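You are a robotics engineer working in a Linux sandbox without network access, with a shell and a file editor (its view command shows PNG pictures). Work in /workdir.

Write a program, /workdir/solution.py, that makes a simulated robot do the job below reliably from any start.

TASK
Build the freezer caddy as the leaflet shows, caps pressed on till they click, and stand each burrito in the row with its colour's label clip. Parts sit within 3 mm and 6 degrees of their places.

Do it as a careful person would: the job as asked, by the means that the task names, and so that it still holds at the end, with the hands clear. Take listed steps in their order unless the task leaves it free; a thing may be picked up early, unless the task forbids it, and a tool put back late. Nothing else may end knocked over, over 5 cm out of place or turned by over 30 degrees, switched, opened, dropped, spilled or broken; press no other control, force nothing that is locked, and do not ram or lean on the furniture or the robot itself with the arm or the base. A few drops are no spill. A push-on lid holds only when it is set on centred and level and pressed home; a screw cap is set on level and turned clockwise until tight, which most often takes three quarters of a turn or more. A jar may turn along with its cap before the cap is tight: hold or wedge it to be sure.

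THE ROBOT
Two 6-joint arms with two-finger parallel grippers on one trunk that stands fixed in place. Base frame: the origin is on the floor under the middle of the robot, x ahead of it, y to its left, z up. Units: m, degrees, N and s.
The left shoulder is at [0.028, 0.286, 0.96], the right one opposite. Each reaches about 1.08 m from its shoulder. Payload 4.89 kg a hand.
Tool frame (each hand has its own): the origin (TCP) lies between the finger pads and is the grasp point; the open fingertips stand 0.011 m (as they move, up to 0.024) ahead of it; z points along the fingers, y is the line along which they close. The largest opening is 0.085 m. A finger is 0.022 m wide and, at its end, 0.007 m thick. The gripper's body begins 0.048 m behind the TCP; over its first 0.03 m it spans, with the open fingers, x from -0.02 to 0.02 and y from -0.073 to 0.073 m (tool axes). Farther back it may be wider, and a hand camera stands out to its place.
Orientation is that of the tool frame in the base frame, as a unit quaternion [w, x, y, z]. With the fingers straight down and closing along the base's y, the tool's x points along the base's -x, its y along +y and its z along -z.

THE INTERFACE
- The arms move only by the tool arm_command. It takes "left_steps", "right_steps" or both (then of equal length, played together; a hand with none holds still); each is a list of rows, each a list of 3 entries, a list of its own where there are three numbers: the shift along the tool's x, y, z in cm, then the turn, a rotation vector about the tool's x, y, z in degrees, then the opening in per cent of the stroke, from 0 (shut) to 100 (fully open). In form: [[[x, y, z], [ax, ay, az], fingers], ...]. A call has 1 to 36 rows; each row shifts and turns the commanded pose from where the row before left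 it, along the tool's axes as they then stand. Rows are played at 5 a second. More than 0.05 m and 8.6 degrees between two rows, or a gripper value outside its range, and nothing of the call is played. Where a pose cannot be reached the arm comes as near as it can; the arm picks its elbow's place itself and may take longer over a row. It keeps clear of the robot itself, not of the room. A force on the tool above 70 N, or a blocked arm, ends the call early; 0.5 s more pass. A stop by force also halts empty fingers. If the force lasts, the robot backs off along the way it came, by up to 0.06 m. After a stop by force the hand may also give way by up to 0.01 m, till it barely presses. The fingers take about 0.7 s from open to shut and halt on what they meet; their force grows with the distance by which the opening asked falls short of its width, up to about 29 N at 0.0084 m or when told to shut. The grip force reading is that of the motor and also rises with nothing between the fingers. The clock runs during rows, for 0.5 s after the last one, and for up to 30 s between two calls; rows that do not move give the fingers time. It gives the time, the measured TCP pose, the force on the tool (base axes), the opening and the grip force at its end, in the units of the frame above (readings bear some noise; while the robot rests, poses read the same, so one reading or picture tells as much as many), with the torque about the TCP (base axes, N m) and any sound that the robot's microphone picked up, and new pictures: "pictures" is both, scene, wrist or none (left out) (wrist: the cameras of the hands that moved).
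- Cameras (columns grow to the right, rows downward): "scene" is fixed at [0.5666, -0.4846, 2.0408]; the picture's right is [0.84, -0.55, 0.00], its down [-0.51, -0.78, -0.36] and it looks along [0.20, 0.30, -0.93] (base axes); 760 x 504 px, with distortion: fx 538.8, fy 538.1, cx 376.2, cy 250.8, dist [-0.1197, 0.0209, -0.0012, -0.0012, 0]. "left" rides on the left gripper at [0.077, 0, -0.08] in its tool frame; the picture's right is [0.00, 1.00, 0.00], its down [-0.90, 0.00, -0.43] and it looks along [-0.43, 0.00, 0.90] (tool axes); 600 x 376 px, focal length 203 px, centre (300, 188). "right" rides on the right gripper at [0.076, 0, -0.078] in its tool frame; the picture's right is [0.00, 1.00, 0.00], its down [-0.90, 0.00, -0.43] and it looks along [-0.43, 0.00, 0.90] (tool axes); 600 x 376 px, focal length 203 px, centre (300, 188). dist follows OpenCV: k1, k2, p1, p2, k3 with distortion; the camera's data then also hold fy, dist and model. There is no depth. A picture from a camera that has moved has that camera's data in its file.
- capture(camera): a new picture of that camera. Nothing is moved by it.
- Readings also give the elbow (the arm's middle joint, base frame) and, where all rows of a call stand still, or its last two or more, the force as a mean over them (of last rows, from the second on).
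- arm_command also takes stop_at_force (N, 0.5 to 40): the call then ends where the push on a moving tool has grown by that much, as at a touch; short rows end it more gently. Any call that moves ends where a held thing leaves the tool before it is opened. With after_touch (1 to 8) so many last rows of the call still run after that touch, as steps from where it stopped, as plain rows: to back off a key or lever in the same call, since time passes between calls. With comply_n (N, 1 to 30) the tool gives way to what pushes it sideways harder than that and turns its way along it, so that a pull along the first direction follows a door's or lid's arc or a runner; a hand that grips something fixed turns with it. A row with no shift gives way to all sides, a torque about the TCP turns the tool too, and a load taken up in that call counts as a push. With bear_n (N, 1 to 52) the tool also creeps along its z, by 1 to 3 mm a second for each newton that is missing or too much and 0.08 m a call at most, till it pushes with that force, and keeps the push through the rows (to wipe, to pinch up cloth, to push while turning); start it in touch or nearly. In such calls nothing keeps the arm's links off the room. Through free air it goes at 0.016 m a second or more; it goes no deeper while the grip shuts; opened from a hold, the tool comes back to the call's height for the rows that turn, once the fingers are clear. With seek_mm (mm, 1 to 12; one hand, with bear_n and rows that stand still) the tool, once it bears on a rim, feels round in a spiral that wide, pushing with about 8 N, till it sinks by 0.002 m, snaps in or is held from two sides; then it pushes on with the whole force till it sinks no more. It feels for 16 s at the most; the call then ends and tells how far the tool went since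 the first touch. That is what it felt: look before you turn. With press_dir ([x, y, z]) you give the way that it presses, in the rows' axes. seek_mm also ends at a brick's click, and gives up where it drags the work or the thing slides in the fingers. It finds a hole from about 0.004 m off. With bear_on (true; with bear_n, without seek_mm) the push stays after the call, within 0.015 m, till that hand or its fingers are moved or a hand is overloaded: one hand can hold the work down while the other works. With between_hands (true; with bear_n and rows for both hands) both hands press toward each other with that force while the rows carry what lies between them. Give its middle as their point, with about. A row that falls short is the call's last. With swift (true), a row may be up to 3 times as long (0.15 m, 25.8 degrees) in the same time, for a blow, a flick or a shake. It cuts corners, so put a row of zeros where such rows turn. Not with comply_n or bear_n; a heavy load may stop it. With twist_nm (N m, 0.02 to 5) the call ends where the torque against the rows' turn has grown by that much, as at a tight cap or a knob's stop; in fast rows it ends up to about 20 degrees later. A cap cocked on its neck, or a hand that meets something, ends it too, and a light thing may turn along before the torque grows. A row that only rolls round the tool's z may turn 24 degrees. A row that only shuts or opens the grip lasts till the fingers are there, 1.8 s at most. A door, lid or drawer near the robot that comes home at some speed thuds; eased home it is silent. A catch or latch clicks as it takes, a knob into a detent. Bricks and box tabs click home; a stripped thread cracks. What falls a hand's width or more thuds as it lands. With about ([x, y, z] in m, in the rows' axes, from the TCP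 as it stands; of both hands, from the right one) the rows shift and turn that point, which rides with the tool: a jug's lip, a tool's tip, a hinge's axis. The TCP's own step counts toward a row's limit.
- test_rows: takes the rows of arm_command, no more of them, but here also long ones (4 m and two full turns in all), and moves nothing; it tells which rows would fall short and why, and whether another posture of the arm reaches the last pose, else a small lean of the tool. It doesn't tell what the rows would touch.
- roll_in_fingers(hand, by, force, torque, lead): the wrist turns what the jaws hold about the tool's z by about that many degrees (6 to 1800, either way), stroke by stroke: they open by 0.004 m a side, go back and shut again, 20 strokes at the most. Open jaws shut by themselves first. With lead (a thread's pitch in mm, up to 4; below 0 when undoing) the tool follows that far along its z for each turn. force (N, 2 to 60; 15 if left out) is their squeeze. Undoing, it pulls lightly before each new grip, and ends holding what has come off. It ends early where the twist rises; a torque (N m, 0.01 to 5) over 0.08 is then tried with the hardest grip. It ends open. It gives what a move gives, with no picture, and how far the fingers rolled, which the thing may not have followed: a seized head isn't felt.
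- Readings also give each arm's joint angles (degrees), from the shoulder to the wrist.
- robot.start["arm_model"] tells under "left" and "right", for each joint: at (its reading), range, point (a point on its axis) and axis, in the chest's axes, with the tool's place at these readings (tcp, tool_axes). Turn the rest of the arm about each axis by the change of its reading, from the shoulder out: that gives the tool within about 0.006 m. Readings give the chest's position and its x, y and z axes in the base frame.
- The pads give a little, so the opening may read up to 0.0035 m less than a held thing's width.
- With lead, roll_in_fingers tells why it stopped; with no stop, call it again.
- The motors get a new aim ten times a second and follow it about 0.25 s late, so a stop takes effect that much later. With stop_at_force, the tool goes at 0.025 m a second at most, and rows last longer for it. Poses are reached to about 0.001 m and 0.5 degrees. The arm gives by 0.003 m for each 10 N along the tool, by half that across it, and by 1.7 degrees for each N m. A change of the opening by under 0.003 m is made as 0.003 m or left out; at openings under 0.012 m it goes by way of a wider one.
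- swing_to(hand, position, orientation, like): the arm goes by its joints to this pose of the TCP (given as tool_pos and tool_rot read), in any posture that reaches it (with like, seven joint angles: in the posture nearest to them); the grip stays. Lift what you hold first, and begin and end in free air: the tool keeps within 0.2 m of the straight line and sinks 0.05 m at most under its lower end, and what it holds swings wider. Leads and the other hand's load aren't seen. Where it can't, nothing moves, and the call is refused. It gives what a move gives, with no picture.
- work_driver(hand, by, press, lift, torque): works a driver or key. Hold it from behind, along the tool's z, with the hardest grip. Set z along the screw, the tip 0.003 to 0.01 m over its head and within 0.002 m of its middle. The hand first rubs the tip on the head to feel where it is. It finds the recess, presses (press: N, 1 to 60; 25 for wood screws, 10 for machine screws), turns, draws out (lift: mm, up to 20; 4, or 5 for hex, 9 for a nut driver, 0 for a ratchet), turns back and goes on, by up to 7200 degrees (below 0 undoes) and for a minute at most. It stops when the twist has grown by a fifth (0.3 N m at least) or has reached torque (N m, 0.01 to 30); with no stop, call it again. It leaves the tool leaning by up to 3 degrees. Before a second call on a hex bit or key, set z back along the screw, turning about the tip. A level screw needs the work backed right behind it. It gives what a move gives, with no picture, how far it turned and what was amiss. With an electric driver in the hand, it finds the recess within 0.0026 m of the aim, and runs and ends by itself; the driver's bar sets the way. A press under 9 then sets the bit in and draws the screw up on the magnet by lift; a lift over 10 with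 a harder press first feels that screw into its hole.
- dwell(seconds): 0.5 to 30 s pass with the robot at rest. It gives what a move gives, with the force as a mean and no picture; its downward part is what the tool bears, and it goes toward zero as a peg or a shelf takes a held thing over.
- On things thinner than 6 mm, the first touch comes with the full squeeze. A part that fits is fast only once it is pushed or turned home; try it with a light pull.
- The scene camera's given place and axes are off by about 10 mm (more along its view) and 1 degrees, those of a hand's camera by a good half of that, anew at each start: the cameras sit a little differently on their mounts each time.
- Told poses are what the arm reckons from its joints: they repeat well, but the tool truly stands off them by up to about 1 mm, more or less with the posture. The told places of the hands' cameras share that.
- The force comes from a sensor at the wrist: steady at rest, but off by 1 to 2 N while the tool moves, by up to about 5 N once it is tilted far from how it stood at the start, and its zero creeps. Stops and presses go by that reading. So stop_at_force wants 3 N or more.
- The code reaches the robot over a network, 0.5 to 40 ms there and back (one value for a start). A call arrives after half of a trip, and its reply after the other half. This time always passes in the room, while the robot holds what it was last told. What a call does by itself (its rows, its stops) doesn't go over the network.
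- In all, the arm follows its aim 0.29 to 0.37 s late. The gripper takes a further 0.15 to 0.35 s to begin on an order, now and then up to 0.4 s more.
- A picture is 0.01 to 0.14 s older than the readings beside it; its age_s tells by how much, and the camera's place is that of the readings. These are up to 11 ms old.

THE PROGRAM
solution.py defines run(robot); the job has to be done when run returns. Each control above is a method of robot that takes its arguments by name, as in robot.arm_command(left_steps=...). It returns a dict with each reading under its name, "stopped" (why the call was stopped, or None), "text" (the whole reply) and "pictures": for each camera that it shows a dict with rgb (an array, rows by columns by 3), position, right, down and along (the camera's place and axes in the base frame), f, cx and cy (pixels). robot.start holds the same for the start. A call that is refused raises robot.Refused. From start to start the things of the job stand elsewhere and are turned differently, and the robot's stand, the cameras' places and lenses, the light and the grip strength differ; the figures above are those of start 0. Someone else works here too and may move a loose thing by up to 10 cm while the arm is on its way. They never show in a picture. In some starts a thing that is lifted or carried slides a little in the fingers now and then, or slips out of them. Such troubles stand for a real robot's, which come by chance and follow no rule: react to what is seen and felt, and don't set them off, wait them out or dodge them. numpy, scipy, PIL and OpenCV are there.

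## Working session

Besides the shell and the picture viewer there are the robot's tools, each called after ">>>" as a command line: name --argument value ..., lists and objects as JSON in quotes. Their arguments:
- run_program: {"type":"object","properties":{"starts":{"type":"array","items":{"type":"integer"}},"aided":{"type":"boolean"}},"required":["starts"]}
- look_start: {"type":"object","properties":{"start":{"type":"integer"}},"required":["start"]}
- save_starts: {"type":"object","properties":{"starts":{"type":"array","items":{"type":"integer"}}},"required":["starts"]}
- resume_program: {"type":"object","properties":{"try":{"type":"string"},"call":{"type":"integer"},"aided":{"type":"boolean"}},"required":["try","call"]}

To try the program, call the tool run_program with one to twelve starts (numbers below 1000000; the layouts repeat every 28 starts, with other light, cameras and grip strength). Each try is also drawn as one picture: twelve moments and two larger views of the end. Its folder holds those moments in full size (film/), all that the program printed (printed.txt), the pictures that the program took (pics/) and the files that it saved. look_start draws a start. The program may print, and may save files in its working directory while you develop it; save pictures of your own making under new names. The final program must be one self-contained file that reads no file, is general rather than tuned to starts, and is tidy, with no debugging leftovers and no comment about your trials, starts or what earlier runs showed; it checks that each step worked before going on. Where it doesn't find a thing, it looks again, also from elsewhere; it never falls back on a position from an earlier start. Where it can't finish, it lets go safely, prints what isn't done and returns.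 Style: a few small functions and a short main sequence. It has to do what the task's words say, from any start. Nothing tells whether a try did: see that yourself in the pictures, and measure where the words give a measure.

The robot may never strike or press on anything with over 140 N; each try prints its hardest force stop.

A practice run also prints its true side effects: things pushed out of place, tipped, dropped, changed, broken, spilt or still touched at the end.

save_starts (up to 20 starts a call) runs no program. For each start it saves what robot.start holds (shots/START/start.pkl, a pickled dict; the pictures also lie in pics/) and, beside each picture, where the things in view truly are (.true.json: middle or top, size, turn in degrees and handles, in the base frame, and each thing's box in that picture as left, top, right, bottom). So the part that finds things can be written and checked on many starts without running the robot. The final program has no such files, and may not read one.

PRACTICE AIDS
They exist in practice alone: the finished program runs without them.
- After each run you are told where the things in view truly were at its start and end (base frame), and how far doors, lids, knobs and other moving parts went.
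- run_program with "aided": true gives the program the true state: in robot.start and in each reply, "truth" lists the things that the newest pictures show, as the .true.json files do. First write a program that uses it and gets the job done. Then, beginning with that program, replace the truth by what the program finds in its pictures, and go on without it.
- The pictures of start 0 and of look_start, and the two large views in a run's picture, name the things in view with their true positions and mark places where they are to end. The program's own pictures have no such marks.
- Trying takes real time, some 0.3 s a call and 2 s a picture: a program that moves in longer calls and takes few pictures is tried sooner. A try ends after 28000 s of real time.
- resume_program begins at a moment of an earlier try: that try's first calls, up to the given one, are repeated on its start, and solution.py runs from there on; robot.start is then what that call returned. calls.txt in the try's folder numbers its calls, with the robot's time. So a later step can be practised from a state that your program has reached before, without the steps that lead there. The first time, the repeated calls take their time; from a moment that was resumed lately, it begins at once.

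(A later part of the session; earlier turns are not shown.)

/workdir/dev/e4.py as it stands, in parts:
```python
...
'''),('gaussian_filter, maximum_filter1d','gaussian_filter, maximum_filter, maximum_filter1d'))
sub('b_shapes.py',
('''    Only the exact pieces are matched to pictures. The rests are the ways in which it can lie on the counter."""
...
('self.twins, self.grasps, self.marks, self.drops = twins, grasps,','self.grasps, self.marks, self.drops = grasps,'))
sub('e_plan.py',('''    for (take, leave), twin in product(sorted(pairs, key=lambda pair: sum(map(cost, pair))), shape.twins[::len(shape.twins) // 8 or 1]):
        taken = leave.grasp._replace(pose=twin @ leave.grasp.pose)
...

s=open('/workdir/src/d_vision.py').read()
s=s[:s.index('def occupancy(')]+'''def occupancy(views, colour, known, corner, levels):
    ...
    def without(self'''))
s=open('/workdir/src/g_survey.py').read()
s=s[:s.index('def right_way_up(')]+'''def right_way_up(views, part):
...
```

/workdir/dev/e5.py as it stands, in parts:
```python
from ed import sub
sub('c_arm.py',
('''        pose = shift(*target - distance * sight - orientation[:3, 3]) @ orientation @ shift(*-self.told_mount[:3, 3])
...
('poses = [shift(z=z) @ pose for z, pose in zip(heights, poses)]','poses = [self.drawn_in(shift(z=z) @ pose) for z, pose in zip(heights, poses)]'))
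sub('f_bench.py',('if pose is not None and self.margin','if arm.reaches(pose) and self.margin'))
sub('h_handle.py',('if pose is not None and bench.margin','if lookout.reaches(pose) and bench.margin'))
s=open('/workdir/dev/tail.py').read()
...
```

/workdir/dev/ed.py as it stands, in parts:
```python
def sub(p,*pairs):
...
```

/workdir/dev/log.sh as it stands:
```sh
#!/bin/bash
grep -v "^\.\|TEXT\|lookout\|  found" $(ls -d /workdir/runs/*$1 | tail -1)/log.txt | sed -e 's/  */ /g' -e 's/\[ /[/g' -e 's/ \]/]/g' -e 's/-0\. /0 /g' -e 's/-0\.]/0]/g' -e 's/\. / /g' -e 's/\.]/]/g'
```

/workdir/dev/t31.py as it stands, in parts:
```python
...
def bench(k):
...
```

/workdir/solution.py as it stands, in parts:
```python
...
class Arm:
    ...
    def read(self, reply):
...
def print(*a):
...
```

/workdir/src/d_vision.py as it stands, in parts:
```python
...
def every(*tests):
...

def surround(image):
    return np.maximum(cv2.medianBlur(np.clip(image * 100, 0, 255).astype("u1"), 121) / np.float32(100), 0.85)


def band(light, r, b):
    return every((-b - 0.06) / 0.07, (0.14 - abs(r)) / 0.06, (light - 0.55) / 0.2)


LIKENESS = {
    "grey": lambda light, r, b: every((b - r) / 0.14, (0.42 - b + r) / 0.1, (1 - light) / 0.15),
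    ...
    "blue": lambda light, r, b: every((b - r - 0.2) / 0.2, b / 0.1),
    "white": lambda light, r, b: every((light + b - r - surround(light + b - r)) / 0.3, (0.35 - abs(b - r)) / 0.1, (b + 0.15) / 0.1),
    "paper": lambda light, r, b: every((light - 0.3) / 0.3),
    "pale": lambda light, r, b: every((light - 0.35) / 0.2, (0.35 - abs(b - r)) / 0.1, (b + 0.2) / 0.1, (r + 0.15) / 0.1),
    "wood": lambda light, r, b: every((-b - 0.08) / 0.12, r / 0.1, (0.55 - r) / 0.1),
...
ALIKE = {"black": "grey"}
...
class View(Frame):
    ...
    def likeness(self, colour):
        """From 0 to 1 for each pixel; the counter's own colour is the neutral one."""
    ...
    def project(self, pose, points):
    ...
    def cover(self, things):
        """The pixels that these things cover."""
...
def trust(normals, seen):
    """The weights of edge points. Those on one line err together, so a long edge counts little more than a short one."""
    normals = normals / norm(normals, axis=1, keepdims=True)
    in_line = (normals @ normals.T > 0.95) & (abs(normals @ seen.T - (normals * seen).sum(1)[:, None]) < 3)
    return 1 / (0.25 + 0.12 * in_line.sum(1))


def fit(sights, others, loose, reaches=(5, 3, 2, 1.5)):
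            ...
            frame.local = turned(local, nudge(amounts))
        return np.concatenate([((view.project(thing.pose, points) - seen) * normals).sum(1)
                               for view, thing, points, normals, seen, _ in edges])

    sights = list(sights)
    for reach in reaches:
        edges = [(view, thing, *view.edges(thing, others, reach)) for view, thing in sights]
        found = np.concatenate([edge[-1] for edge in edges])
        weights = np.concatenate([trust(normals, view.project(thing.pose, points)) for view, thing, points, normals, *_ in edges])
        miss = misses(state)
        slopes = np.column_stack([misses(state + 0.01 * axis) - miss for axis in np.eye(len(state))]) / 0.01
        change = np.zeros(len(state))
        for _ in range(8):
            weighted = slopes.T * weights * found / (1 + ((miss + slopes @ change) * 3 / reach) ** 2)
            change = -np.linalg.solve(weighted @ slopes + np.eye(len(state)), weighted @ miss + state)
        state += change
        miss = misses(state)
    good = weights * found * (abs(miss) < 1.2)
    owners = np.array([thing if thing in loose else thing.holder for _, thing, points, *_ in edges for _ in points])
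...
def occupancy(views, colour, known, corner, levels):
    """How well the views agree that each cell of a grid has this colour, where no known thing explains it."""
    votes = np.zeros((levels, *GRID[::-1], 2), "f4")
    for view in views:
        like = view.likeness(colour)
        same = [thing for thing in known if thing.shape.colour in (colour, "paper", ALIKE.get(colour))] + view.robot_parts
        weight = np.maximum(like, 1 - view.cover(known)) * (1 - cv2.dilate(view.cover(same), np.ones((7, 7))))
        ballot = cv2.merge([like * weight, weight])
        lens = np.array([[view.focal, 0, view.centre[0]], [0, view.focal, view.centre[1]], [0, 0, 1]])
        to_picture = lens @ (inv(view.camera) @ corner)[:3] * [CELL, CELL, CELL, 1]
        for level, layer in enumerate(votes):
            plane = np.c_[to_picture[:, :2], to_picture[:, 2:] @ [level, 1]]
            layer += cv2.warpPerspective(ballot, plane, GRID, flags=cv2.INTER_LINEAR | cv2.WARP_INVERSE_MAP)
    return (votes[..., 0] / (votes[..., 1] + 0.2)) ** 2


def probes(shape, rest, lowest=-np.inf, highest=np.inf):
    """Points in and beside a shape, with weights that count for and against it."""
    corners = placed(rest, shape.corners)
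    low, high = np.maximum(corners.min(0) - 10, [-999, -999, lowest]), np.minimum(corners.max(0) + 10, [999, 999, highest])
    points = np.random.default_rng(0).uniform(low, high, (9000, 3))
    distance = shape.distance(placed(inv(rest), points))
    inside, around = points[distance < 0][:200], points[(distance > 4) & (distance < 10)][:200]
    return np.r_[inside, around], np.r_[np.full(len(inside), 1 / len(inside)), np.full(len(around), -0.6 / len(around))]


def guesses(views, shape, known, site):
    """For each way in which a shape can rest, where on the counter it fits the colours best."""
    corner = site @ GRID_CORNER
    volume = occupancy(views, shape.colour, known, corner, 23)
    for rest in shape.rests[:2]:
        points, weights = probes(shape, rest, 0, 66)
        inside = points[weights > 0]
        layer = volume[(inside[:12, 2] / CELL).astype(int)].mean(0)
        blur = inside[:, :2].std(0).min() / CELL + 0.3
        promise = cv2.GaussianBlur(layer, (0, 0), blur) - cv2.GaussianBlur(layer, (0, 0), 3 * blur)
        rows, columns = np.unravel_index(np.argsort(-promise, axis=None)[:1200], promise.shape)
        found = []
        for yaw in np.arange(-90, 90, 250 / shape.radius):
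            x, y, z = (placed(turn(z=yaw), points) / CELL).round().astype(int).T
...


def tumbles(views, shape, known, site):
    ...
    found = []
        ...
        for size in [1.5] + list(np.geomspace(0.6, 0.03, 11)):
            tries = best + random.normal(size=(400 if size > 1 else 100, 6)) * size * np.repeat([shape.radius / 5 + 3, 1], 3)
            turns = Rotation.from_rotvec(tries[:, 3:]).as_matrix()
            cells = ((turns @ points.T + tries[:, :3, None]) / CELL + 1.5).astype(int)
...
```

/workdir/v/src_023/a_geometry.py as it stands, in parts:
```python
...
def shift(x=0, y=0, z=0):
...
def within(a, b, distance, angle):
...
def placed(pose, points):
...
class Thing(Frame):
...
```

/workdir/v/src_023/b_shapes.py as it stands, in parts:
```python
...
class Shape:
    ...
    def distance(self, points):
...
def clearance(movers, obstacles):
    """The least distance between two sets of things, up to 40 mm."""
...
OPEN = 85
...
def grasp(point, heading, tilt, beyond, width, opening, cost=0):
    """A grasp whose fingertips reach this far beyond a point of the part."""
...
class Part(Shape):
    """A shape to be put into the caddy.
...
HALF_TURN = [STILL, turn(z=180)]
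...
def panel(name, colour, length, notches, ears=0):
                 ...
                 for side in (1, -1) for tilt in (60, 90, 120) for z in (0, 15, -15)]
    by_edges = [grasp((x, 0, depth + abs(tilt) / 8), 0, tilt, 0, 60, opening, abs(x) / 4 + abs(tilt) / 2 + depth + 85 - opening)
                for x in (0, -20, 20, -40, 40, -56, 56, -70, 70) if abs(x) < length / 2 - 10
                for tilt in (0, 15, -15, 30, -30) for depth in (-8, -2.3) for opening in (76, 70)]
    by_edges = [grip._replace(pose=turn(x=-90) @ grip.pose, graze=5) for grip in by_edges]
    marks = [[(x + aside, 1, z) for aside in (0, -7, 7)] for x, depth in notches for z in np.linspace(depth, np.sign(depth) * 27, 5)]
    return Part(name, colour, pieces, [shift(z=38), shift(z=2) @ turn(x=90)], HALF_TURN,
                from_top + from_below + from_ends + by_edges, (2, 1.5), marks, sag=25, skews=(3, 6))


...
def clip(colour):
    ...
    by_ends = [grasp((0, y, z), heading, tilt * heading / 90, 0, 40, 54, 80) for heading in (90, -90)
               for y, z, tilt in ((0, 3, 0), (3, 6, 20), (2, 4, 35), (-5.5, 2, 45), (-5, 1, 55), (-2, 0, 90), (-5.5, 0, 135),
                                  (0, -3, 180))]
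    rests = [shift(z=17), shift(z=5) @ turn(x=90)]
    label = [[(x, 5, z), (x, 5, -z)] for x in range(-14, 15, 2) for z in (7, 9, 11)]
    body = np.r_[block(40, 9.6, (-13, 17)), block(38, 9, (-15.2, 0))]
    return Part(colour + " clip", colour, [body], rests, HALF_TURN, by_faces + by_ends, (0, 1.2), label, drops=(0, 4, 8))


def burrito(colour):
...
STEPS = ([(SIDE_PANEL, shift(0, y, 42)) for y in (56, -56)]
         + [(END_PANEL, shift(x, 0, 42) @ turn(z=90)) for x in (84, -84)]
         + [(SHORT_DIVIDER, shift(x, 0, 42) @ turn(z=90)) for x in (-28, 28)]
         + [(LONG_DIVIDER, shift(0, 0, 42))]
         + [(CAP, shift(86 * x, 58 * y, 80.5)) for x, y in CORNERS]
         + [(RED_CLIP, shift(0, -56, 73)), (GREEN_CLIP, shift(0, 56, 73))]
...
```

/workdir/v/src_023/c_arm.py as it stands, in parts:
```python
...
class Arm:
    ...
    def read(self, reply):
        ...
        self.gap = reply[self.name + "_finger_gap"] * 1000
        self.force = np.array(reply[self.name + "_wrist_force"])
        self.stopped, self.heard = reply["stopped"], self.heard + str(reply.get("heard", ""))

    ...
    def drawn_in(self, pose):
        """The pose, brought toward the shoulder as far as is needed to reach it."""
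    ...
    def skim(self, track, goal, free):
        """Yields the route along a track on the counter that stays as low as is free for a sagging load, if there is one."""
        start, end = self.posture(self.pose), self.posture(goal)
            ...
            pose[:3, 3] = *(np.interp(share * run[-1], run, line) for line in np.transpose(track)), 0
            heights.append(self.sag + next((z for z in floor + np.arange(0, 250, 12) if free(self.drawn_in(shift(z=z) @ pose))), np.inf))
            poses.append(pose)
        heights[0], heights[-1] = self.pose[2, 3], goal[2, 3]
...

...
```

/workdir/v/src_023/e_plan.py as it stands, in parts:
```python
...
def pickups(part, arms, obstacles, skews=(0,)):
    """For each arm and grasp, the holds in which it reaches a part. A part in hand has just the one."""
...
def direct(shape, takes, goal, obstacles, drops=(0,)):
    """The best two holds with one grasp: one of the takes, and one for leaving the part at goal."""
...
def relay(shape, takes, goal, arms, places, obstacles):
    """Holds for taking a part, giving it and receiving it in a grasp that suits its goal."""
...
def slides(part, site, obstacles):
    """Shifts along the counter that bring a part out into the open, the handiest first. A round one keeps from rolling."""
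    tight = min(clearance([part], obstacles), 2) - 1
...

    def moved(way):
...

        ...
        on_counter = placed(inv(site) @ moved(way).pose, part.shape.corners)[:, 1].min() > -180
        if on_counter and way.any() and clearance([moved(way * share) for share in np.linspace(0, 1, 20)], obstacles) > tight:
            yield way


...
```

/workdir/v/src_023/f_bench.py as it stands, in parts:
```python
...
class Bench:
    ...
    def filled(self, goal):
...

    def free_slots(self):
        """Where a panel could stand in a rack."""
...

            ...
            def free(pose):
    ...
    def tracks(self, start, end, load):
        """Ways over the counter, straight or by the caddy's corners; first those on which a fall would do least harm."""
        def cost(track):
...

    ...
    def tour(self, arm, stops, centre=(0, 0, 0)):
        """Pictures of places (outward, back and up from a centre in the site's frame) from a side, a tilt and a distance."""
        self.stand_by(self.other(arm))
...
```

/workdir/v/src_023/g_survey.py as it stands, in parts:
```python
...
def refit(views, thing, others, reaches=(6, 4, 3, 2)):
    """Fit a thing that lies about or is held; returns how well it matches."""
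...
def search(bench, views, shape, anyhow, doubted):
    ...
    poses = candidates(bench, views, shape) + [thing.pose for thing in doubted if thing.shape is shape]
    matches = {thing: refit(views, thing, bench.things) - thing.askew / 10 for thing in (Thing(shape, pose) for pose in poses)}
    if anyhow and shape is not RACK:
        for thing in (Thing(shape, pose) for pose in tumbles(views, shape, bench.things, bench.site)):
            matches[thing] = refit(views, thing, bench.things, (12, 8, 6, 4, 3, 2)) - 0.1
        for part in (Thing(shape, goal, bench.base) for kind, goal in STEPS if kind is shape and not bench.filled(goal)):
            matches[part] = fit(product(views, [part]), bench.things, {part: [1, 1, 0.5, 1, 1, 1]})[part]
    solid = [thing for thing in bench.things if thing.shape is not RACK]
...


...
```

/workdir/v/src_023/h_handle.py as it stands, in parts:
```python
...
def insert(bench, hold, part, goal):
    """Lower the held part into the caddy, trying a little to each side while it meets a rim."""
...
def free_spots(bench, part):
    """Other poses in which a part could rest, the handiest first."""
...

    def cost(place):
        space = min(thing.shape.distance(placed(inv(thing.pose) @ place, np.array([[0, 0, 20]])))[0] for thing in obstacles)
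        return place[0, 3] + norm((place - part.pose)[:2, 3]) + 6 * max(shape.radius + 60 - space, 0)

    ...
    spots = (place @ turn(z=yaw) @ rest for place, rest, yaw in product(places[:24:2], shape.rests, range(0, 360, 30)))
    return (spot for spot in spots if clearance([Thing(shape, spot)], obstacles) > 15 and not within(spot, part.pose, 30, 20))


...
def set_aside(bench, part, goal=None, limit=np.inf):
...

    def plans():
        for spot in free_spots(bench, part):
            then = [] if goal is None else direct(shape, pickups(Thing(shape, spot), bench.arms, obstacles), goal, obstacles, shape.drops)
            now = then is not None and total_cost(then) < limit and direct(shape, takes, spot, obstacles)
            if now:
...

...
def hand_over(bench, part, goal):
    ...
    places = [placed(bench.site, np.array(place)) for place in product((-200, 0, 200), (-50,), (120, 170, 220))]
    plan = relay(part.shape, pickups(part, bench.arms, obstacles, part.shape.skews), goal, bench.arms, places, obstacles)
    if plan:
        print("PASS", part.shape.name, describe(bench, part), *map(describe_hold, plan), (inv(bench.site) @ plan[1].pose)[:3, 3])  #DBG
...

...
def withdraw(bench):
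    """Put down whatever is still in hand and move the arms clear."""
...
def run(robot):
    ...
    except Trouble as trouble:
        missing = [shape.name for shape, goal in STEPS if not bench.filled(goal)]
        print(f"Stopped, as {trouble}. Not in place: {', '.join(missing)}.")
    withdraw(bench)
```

View /workdir/v/a.png

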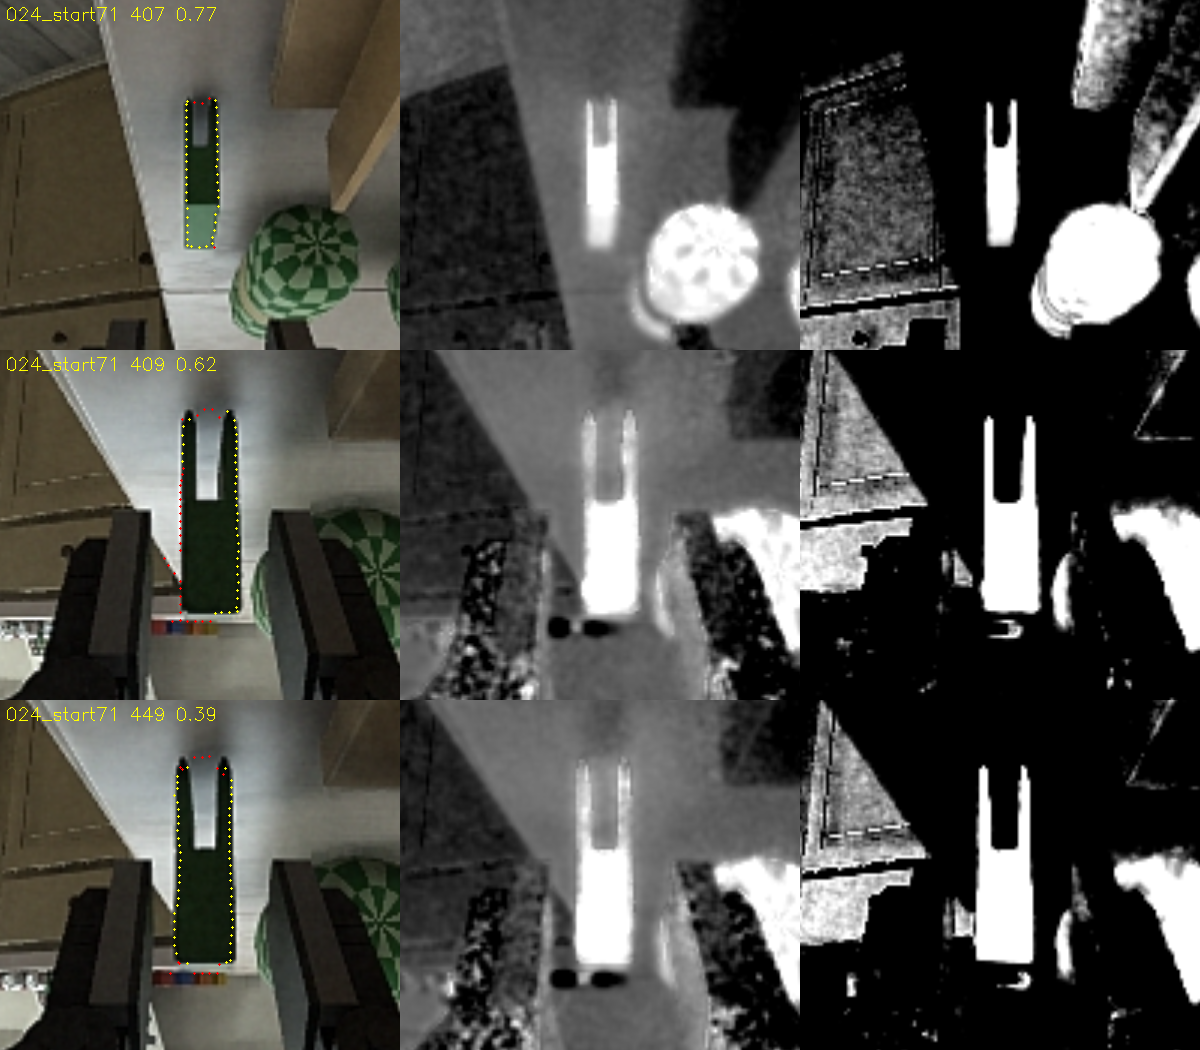

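```bash
cd /workdir && for r in 023_start33 023_start54 024_start60 024_start67; do echo == $r; dev/log.sh $r | cut -c1-190 | grep -B4 -A1 JAMMED | grep -v "before grasp\|gripped" | head -24; done
```

```text
== 023_start33
 inspect @173 0.74 0.76 [-0.3 0.1 0 0 0 0.1] [1.5 0 0.3 0 0 -0.1] TRUE[0.5 -2.5 0.4] tilt 0
 JAMMED (0, 0.0) True [-0.6 0.1 -29.6 -0.2 -0.1 -0.2] [0.7 0.2 0] 4.0
 inspect @178 0.69 0.82 [0.2 -0.3 0.3 0 0 0] [-1.8 0 -0.4 0 0 0.1] TRUE[0.3 -0.1 -0.1] tilt 0
 JAMMED (2, 0.0) True [0.8 -0.3 -9.2 0.1 0.2 0.3] [-0.4 -0.6 0.3] 4.0
 inspect @185 0.69 0.82 [0 0.5 0.1 0 0 0.2] [0 0 -0.1 0 0 0] TRUE[0.8 0.3 0.4] tilt 0
--
 inspect @323 0.8 0.72 [-0.5 0.3 0 0 0 -0.1] [0 -0.1 -0.5 0 0 0] TRUE[0.5 0.3 0.4] tilt 1
 JAMMED (0, 0.0) True [-2.9 0.1 -9.5 0.3 -0.1 0.2] [-1.5 -1.5 1.4] 40.3
 inspect @328 0.8 0.73 [0.3 0.1 -0.1 0 0 0] [0 0.1 -0.2 0 0 0] TRUE[0.2 0.7 0.6] tilt 1
 JAMMED (0, 1.2) True [-4.2 0.3 -11.7 -0.3 0.2 -0.1] [0.5 -1.1 3.1] 40.3
 inspect @332 0.79 0.71 [-0.1 0.1 0 0 0 0.1] [0 0 -0.1 0 0 0] TRUE[1 0 -0.1] tilt 0
 JAMMED (0, -1.2) True [-3.7 0.4 -9.2 0.3 -0.2 0.1] [1.9 -1.3 2] 40.3
 inspect @339 0.78 0.71 [0.2 -0.5 -0.2 0 0 0.1] [0 0.2 -0.1 0 0 0] TRUE[0.6 0.6 0.3] tilt 1
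 JAMMED (0, 2.4) True [-4.4 0.6 -11.3 -0.2 0 -0.2] [0.7 -1.1 2.4] 40.3
 inspect @346 0.79 0.71 [0.3 0.3 0.1 0 0 0] [0 0 0 0 0 0] TRUE[-0.4 0.2 0.8] tilt 0
 JAMMED (0, -2.4) True [-3.8 0.3 -11.3 0 -0.6 -0.3] [0.8 -1.2 1.5] 40.3
TROUBLE the green clip does not go home @352
== 023_start54
 (reconsidered) False 0.67 0.65
 inspect @98 0.69 0.76 [0.1 -1.2 1.2 0 0 0.9] [-0.1 0 -3.2 0 1.3 0] TRUE[-0.1 0 -0.7] tilt 2
 JAMMED (0, 0.0) True [-0.6 -0.2 -42.1 0 -0.3 0.1] [0.6 0.1 -0.7] 4.0
 inspect @105 0.7 0.75 [0.3 0.6 -0.4 0 0 -0.6] [-0.2 0 0.5 0 0.1 0] TRUE[0.6 -0.8 -1.6] tilt 1
 JAMMED (2, 0.0) True [-0.5 0.2 -59.3 0.2 0.5 -0.4] [-1.9 0.3 -0.7] 4.0
 inspect @112 0.66 0.78 [-0.1 0 0.3 0 0 0.1] [0.1 0 0 0 0.1 0] TRUE[-0.1 -0.3 -2.5] tilt 0
 JAMMED (-2, 0.0) True [-1.7 0 -60.2 -0.1 -0.2 -0.3] [-0.2 1.1 -0.1] 4.0
 inspect @119 0.68 0.77 [0.3 -0.3 0.1 0 0 -0.2] [-0.1 0 0.1 0 0 0] TRUE[0.5 0.1 -2.4] tilt 0
 JAMMED (0, 1.5) True [-0.5 -0.9 -50.6 -0.2 -0.1 0.2] [0 -0.8 -0.3] 4.0
 inspect @126 0.72 0.77 [-0.3 0.1 -0.1 0 0 -0.1] [0 -0.1 -0.1 0 0 0] TRUE[0.3 0.1 -1.8] tilt 0
== 024_start60
 inspect @96 0.7 0.9 [0.5 1.5 0.4 0 0 -0.2] [-0.7 -0.1 1 0 0 0] TRUE[-2.3 -1.9 -0.5] tilt 1
 JAMMED (0, 0.0) True [0.5 -0.1 -63.5 -0.3 0.1 0.1] [-0.1 0.1 1.7] 3.9
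 inspect @101 0.67 0.74 [0.5 -0.3 1.3 0 0 0.2] [-1.2 0 -1.1 0 0 0] TRUE[-2.2 -0.5 -4.1] tilt 2
 JAMMED (2, 0.0) True [0.6 0.2 -61.2 0.1 -0.3 -0.1] [-1.5 -0.4 1.4] 3.9
 inspect @108 0.71 0.8 [0.4 -0.3 0.2 0 0 -0.1] [0 0 -0.2 0 0.1 0] TRUE[-2.8 0.2 -3.6] tilt 2
 JAMMED (-2, 0.0) True [-1 0.4 -60 0.1 -0.1 0.2] [-0.4 0.1 0.8] 3.9
 inspect @115 0.7 0.83 [0 0 0 0 0 -0.1] [-0.1 0 -0.4 0 0.1 0] TRUE[-2.8 0 -3.3] tilt 2
 JAMMED (0, 1.5) True [-0.8 -0.8 -9.9 0 -0.3 0] [-0.6 -0.7 -1.6] 3.9
 inspect @123 0.68 0.8 [-1.3 0.6 0.1 0 0 0] [0.2 0 -0.4 0 0.1 0] TRUE[-2.5 -1.1 -3.6] tilt 2
== 024_start67
 inspect @72 0.75 0.8 [0.5 -0.1 0 0 0 -0.1] [-1.4 0.1 -0.5 -0.1 0.2 -0.1] TRUE[0.4 -0.9 0.1] tilt 0
 JAMMED (0, 0.0) True [-14.7 0.3 -54.1 -0.1 0 0.5] [0.6 -0.6 -1.5] 4.0
 inspect @79 0.73 0.85 [-0.1 0.4 0.2 0 0 -0.1] [0.2 0 -0.3 -0.1 0 -0.1] TRUE[0.8 -1.1 0] tilt 0
 JAMMED (2, 0.0) True [-14.5 0.5 -56.4 -0.3 -0.1 0] [-0.5 1 -0.5] 4.0
 inspect @84 0.78 0.85 [-0.3 0.2 -0.2 0 0 0] [-0.2 0 0.2 0 -0.1 -0.1] TRUE[1 -1.2 0.4] tilt 0
 JAMMED (-2, 0.0) True [-15.1 0.5 -54.8 0.3 0.1 0] [0.2 -0.3 -0.3] 4.0
 inspect @91 0.75 0.85 [-0.3 -0.5 -0.1 0 0 -0.4] [0.1 0 -0.2 0 0 -0.1] TRUE[0.3 -1.2 0.1] tilt 0
 JAMMED (0, 1.5) True [-14.1 -0.3 -54.3 0 0 0.1] [-1.4 0.3 0.6] 4.0
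 inspect @98 0.76 0.84 [-0.2 -0.1 0 0 0 0] [0.1 0 0 0 0 0] TRUE[0.5 -0.7 0.2] tilt 0
--
 (reconsidered) False 0.69 0.72
 inspect @144 0.7 0.86 [-0.3 -0.6 0.4 0 0 0.1] [-0.5 -0.1 2.2 -0.1 -2 -0.2] TRUE[0.1 -1.1 -1] tilt 1
 JAMMED (0, 0.0) True [-13.7 0.2 -54.1 -0.1 -0.1 0.2] [0.6 0.1 -0.3] 4.0
 inspect @149 0.71 0.87 [0.5 -0.5 0.3 0 0 0] [-0.1 0 0 0 0 -0.1] TRUE[-0.1 -0.3 -1.7] tilt 2
--
 inspect @192 0.79 0.75 [0.1 0.2 -0.2 0 0 0.1] [1.2 0 0.1 0 0 -0.1] TRUE[0.5 -2 -0.1] tilt 0
 JAMMED (0, 0.0) True [-0.5 0.5 -25.9 0.1 -0.2 -0.1] [-0.2 0.1 -0.3] 4.0
 inspect @198 0.74 0.82 [0.3 -0.6 0.3 0 0 -0.2] [-1.9 0 -0.8 0 0.1 0] TRUE[0.4 0.1 0.2] tilt 1
 JAMMED (2, 0.0) True [0.9 0.2 -35.8 0.1 -0.1 0.3] [-0.8 -0.3 0.1] 4.0
 inspect @203 0.76 0.84 [0 -0.3 0 0 0 -0.1] [0 0 -0.2 0 0 0] TRUE[0 -0.6 -0.3] tilt 0
```

```bash
cd /workdir && grep -l Traceback runs/0[12]*/log.txt runs/0[12]*/printed.txt 2>/dev/null | tr '\n' ' '; python build.py final && cat > dev/lint.py <<'E'
import ast,collections
s=open('/workdir/solution.py').read(); t=ast.parse(s)
uses=collections.Counter([n.id for n in ast.walk(t) if isinstance(n,ast.Name) and isinstance(n.ctx,ast.Load)]+[n.attr for n in ast.walk(t) if isinstance(n,ast.Attribute) and isinstance(n.ctx,ast.Load)])
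defs=[n.name for n in ast.walk(t) if isinstance(n,(ast.FunctionDef,ast.ClassDef))]+[n.id for n in ast.walk(t) if isinstance(n,ast.Name) and isinstance(n.ctx,ast.Store)]+[a.asname or a.name for n in ast.walk(t) if isinstance(n,(ast.Import,ast.ImportFrom)) for a in n.names]+[n.attr for n in ast.walk(t) if isinstance(n,ast.Attribute) and isinstance(n.ctx,ast.Store)]
print('unused',sorted({d for d in defs if not uses[d]}))
for f in ast.walk(t):
    if isinstance(f,ast.FunctionDef):
        loads={n.id for n in ast.walk(f) if isinstance(n,ast.Name) and isinstance(n.ctx,ast.Load)}
        u=[a for a in [a.arg for a in f.args.args]+[n.id for n in ast.walk(f) if isinstance(n,ast.Name) and isinstance(n.ctx,ast.Store)] if a not in loads and a not in('_','self')]
        if u: print(f.name,u)
        if f.end_lineno-f.lineno>=24: print('long',f.name,f.end_lineno-f.lineno+1)
for i,l in enumerate(s.splitlines(),1):
    if len(l)>120: print(i,len(l),l.strip()[:60])
print(len(s.splitlines()),'lines',sum(isinstance(f,ast.FunctionDef) for f in ast.walk(t)),'functions')
E
python dev/lint.py
```

```text
runs/012_start0/log.txt runs/012_start12/log.txt runs/012_start4/log.txt runs/012_start5/log.txt runs/017_start0/log.txt runs/017_start11/log.txt runs/017_start18/log.txt runs/017_start19/log.txt runs/017_start5/log.txt runs/017_start7/log.txt runs/012_start0/printed.txt runs/012_start12/printed.txt runs/012_start4/printed.txt runs/012_start5/printed.txt runs/017_start0/printed.txt runs/017_start11/printed.txt runs/017_start18/printed.txt runs/017_start19/printed.txt runs/017_start5/printed.txt runs/017_start7/printed.txt 1454 lines
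unused ['_', 'force']
long fit 32
occupancy ['layer', 'layer']
long outline 28
232 128 by_edges = [grasp((x, 0, depth + abs(tilt) / 8), 0, tilt, 0,
236 133 marks = [[(x + aside, 1, z) for aside in (0, -7, 7)] for x, 
255 125 for y, z, tilt in ((0, 3, 0), (3, 6, 20), (2, 4, 35), (-5.5,
260 121 return Part(colour + " clip", colour, [body], rests, HALF_TU
405 125 """Yields the route along a track on the counter that stays 
412 137 heights.append(self.sag + next((z for z in floor + np.arange
489 133 "white": lambda light, r, b: every((light + b - r - surround
491 122 "pale": lambda light, r, b: every((light - 0.35) / 0.2, (0.3
621 121 """The weights of edge points. Those on one line err togethe
647 130 weights = np.concatenate([trust(normals, view.project(thing.
666 122 same = [thing for thing in known if thing.shape.colour in (c
680 123 low, high = np.maximum(corners.min(0) - 10, [-999, -999, low
720 125 tries = best + random.normal(size=(400 if size > 1 else 100,
855 123 """Shifts along the counter that bring a part out into the o
866 126 if on_counter and way.any() and clearance([moved(way * share
965 121 """Ways over the counter, straight or by the caddy's corners
986 125 """Pictures of places (outward, back and up from a centre in
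1072 127 matches = {thing: refit(views, thing, bench.things) - thing.
1076 121 for part in (Thing(shape, goal, bench.base) for kind, goal i
1276 124 space = min(thing.shape.distance(placed(inv(thing.pose) @ pl
1281 126 return (spot for spot in spots if clearance([Thing(shape, sp
1308 138 then = [] if goal is None else direct(shape, pickups(Thing(s
1324 121 plan = relay(part.shape, pickups(part, bench.arms, obstacles
1454 lines 139 functions
```

```bash
cd /workdir && tail -3 runs/017_start0/log.txt; python - <<'E'
import sys; sys.path.insert(0,'dev')
from ed import sub
sub('b_shapes.py',
('''    by_edges = [grasp((x, 0, depth + abs(tilt) / 8), 0, tilt, 0, 60, opening, abs(x) / 4 + abs(tilt) / 2 + depth + 85 - opening)
''','''    by_edges = [grasp((x, 0, depth + abs(tilt) / 8), 0, tilt, 0, 60, opening,
                      abs(x) / 4 + abs(tilt) / 2 + depth + OPEN - opening)
'''),
('''    marks = [[(x + aside, 1, z) for aside in (0, -7, 7)] for x, depth in notches for z in np.linspace(depth, np.sign(depth) * 27, 5)]
''','''    marks = [[(x + aside, 1, z) for aside in (0, -7, 7)]
             for x, depth in notches for z in np.linspace(depth, np.sign(depth) * 27, 5)]
'''),
('''               for y, z, tilt in ((0, 3, 0), (3, 6, 20), (2, 4, 35), (-5.5, 2, 45), (-5, 1, 55), (-2, 0, 90), (-5.5, 0, 135),
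                                  (0, -3, 180))]
''','''               for y, z, tilt in ((0, 3, 0), (3, 6, 20), (2, 4, 35), (-5.5, 2, 45),
                                  (-5, 1, 55), (-2, 0, 90), (-5.5, 0, 135), (0, -3, 180))]
'''),
('''    return Part(colour + " clip", colour, [body], rests, HALF_TURN, by_faces + by_ends, (0, 1.2), label, drops=(0, 4, 8))
''','''    return Part(colour + " clip", colour, [body], rests, HALF_TURN, by_faces + by_ends, (0, 1.2), label,
                drops=(0, 4, 8))
'''))
sub('c_arm.py',
('''        self.force = np.array(reply[self.name + "_wrist_force"])
''','''        self.force = np.array(reply[self.name + "_wrist_force"])  #DBG
'''),
('''"""Yields the route along a track on the counter that stays as low as is free for a sagging load, if there is one."""''',
 '''"""Yields the lowest route along a track on the counter that is free for a sagging load, if there is one."""'''),
('''            heights.append(self.sag + next((z for z in floor + np.arange(0, 250, 12) if free(self.drawn_in(shift(z=z) @ pose))), np.inf))
''','''            clear = (z for z in floor + np.arange(0, 250, 12) if free(self.drawn_in(shift(z=z) @ pose)))
            heights.append(self.sag + next(clear, np.inf))
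'''))
sub('d_vision.py',
('''every((light + b - r - surround(light + b - r)) / 0.3, (0.35 - abs(b - r)) / 0.1, (b + 0.15) / 0.1),''',
 '''every(excess(light + b - r) / 0.3, (0.35 - abs(b - r)) / 0.1, (b + 0.15) / 0.1),'''),
('''def surround(image):
    return np.maximum(cv2.medianBlur(np.clip(image * 100, 0, 255).astype("u1"), 121) / np.float32(100), 0.85)
''','''def excess(image):
    """How much brighter each pixel is than its surroundings."""
    return image - np.maximum(cv2.medianBlur(np.clip(image * 100, 0, 255).astype("u1"), 121) / np.float32(100), 0.85)
'''),
('''def band(light, r, b):
''','''def band(light, r, b):
    """The likeness to the paper band round a burrito."""
'''),
('''every((light - 0.35) / 0.2, (0.35 - abs(b - r)) / 0.1, (b + 0.2) / 0.1, (r + 0.15) / 0.1),''',
 '''every((light - 0.35) / 0.2, (0.35 - abs(b - r)) / 0.1, b / 0.1 + 2, r / 0.1 + 1.5),'''),
('''LIKENESS = {''','''# Colours are told by a pixel's lightness and by how much more red and blue than green it holds.
LIKENESS = {'''),
('''"""The weights of edge points. Those on one line err together, so a long edge counts little more than a short one."""''',
 '''"""The weights of edge points. Those on one line err together, so a long edge counts little more than a short."""'''),
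('''        weights = np.concatenate([trust(normals, view.project(thing.pose, points)) for view, thing, points, normals, *_ in edges])
''','''        weights = np.concatenate([trust(normals, view.project(thing.pose, points))
                                  for view, thing, points, normals, *_ in edges])
'''),
('''    for view in views:
        like = view.likeness(colour)
        same = [thing for thing in known if thing.shape.colour in (colour, "paper", ALIKE.get(colour))] + view.robot_parts
        weight = np.maximum(like, 1 - view.cover(known)) * (1 - cv2.dilate(view.cover(same), np.ones((7, 7))))
        ballot = cv2.merge([like * weight, weight])
''','''    same = [thing for thing in known if thing.shape.colour in (colour, "paper", ALIKE.get(colour))]
    for view in views:
        like, explained = view.likeness(colour), cv2.dilate(view.cover(same + view.robot_parts), np.ones((7, 7)))
        weight = np.maximum(like, 1 - view.cover(known)) * (1 - explained)
        ballot = cv2.merge([like * weight, weight])
'''),
('''    low, high = np.maximum(corners.min(0) - 10, [-999, -999, lowest]), np.minimum(corners.max(0) + 10, [999, 999, highest])
''','''    low, high = corners.min(0) - 10, corners.max(0) + 10
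    low[2], high[2] = max(low[2], lowest), min(high[2], highest)
'''),
('''    found = []
    for cell in peaks * 5:''','''    found, scale = [], np.repeat([shape.radius / 5 + 3, 1], 3)
    for cell in peaks * 5:'''),
('''* size * np.repeat([shape.radius / 5 + 3, 1], 3)
''','''* size * scale
'''))
sub('e_plan.py',
('''"""Shifts along the counter that bring a part out into the open, the handiest first. A round one keeps from rolling."""''',
 '''"""Shifts that bring a part out into the open, the handiest first. A round one only goes along its axis."""'''),
('''        if on_counter and way.any() and clearance([moved(way * share) for share in np.linspace(0, 1, 20)], obstacles) > tight:
''','''        if on_counter and way.any() and clearance(list(map(moved, np.linspace(0, way, 20))), obstacles) > tight:
'''))
sub('f_bench.py',
('''"""Ways over the counter, straight or by the caddy's corners; first those on which a fall would do least harm."""''',
 '''"""Ways over the counter, straight or by the caddy's corners; first those where a fall would do least harm."""'''),
('''"""Pictures of places (outward, back and up from a centre in the site's frame) from a side, a tilt and a distance."""''',
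 '''"""Take pictures. A stop is a place (outward, back and up from centre), a side, a tilt and a distance."""'''))
sub('g_survey.py',
('''    matches = {thing: refit(views, thing, bench.things) - thing.askew / 10 for thing in (Thing(shape, pose) for pose in poses)}
''','''    things = [Thing(shape, pose) for pose in poses]
    matches = {thing: refit(views, thing, bench.things) - thing.askew / 10 for thing in things}
'''),
('''        for part in (Thing(shape, goal, bench.base) for kind, goal in STEPS if kind is shape and not bench.filled(goal)):
''','''        for part in (Thing(shape, goal, bench.base) for kind, goal in bench.missing() if kind is shape):
'''))
sub('f_bench.py',
('''    def free_slots(self):''','''    def missing(self):
        return [(shape, goal) for shape, goal in STEPS if not self.filled(goal)]

    def free_slots(self):'''))
sub('h_handle.py',
('''        space = min(thing.shape.distance(placed(inv(thing.pose) @ place, np.array([[0, 0, 20]])))[0] for thing in obstacles)
''','''        middle = placed(place, np.array([[0, 0, 20]]))
        space = min(thing.shape.distance(placed(inv(thing.pose), middle))[0] for thing in obstacles)
'''),
('''    return (spot for spot in spots if clearance([Thing(shape, spot)], obstacles) > 15 and not within(spot, part.pose, 30, 20))
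''','''    return (spot for spot in spots
            if clearance([Thing(shape, spot)], obstacles) > 15 and not within(spot, part.pose, 30, 20))
'''),
('''    def plans():
        for spot in free_spots(bench, part):
            then = [] if goal is None else direct(shape, pickups(Thing(shape, spot), bench.arms, obstacles), goal, obstacles, shape.drops)
''','''    def onward(spot):
        return direct(shape, pickups(Thing(shape, spot), bench.arms, obstacles), goal, obstacles, shape.drops)

    def plans():
        for spot in free_spots(bench, part):
            then = [] if goal is None else onward(spot)
'''),
('''    plan = relay(part.shape, pickups(part, bench.arms, obstacles, part.shape.skews), goal, bench.arms, places, obstacles)
''','''    takes = pickups(part, bench.arms, obstacles, part.shape.skews)
    plan = relay(part.shape, takes, goal, bench.arms, places, obstacles)
'''),
('''        missing = [shape.name for shape, goal in STEPS if not bench.filled(goal)]
        print(f"Stopped, as {trouble}. Not in place: {', '.join(missing)}.")
    withdraw(bench)
''','''        print(f"Stopped, as {trouble}. Not in place: {', '.join(shape.name for shape, _ in bench.missing())}.")
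    withdraw(bench)
'''))
E
python build.py final && python dev/lint.py; export OMP_NUM_THREADS=1; cd v && python ../dev/t13.py 0 3 9 11 14 15 2>&1 | tail -8
```

```text
.                                                                                                                                                                                                                                                                                                                                                                                                                                                                                                                                                                                                                                                                                                                                                                                                                                                                                                                                                                                                                                                                                                                                                                                                                                                                                                                                                                                                                                                                                                                                                            .
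.                                                                                                                                                                                                                                                                                                                                                                                                                                                                                                                                                                                                                                                                                                                                                                                                                                                                                                                                                                                                                                                                                                                                                                                                                                                                                                                                                                                                                                                                                                                                                            .
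END calls 40 time 121.1 cpu 4
1471 lines
unused ['_']
long fit 33
occupancy ['layer', 'layer']
long outline 28
1471 lines 141 functions
0 24 [0.41 0.83 0.72] 25 rr76 rr77 sp84 sp80 ep73 ep72 ld79 sd86 sd81 rb77 rb73 rb79 gb87 gb83 gb83 rc85 gc82 cc94 cc94 cc94 cc100
3 23 [0.35 0.81 0.72] 25 rr73 rr56 sp83 sp82 ep78 ep69 ld74 sd73 sd71 rb76 rb84 rb72 gb76 gb75 gb72 rc79 gc77(-1 1 0|-3) cc98 cc92 cc91 cc60
9 23 [0.38 0.82 0.79] 25 rr71 rr76 sp87 sp86 ep82 ep80 ld79 sd85 sd82 rb82 rb76 rb79 gb83 gb81 gb78 rc81 gc86 cc96 cc96 cc98 cc100
11 22 [0.33 0.8  0.84] 25 rr77 rr77 sp88 sp85 ep86 ep82 ld78 sd86 sd81 rb84 rb84 rb75 gb86 gb87 gb87 rc92 gc94 cc98 cc98 cc98 cc100
14 21 [0.5  0.8  0.68] 25 rr72 rr70 sp79 sp82 ep78 ep73 ld77 sd80 sd82 rb78 rb76 rb71 gb75 gb78 gb75 rc73 gc72 cc97 cc97 cc98 cc98
15 22 [0.49 0.81 0.75] 25 rr61 rr74 sp84 sp81 ep77 ep77 ld73 sd81 sd78 rb74 rb73 rb83 gb78 gb86 gb78 rc76 top+16 gc66 cc94 cc91 cc93 cc92
```

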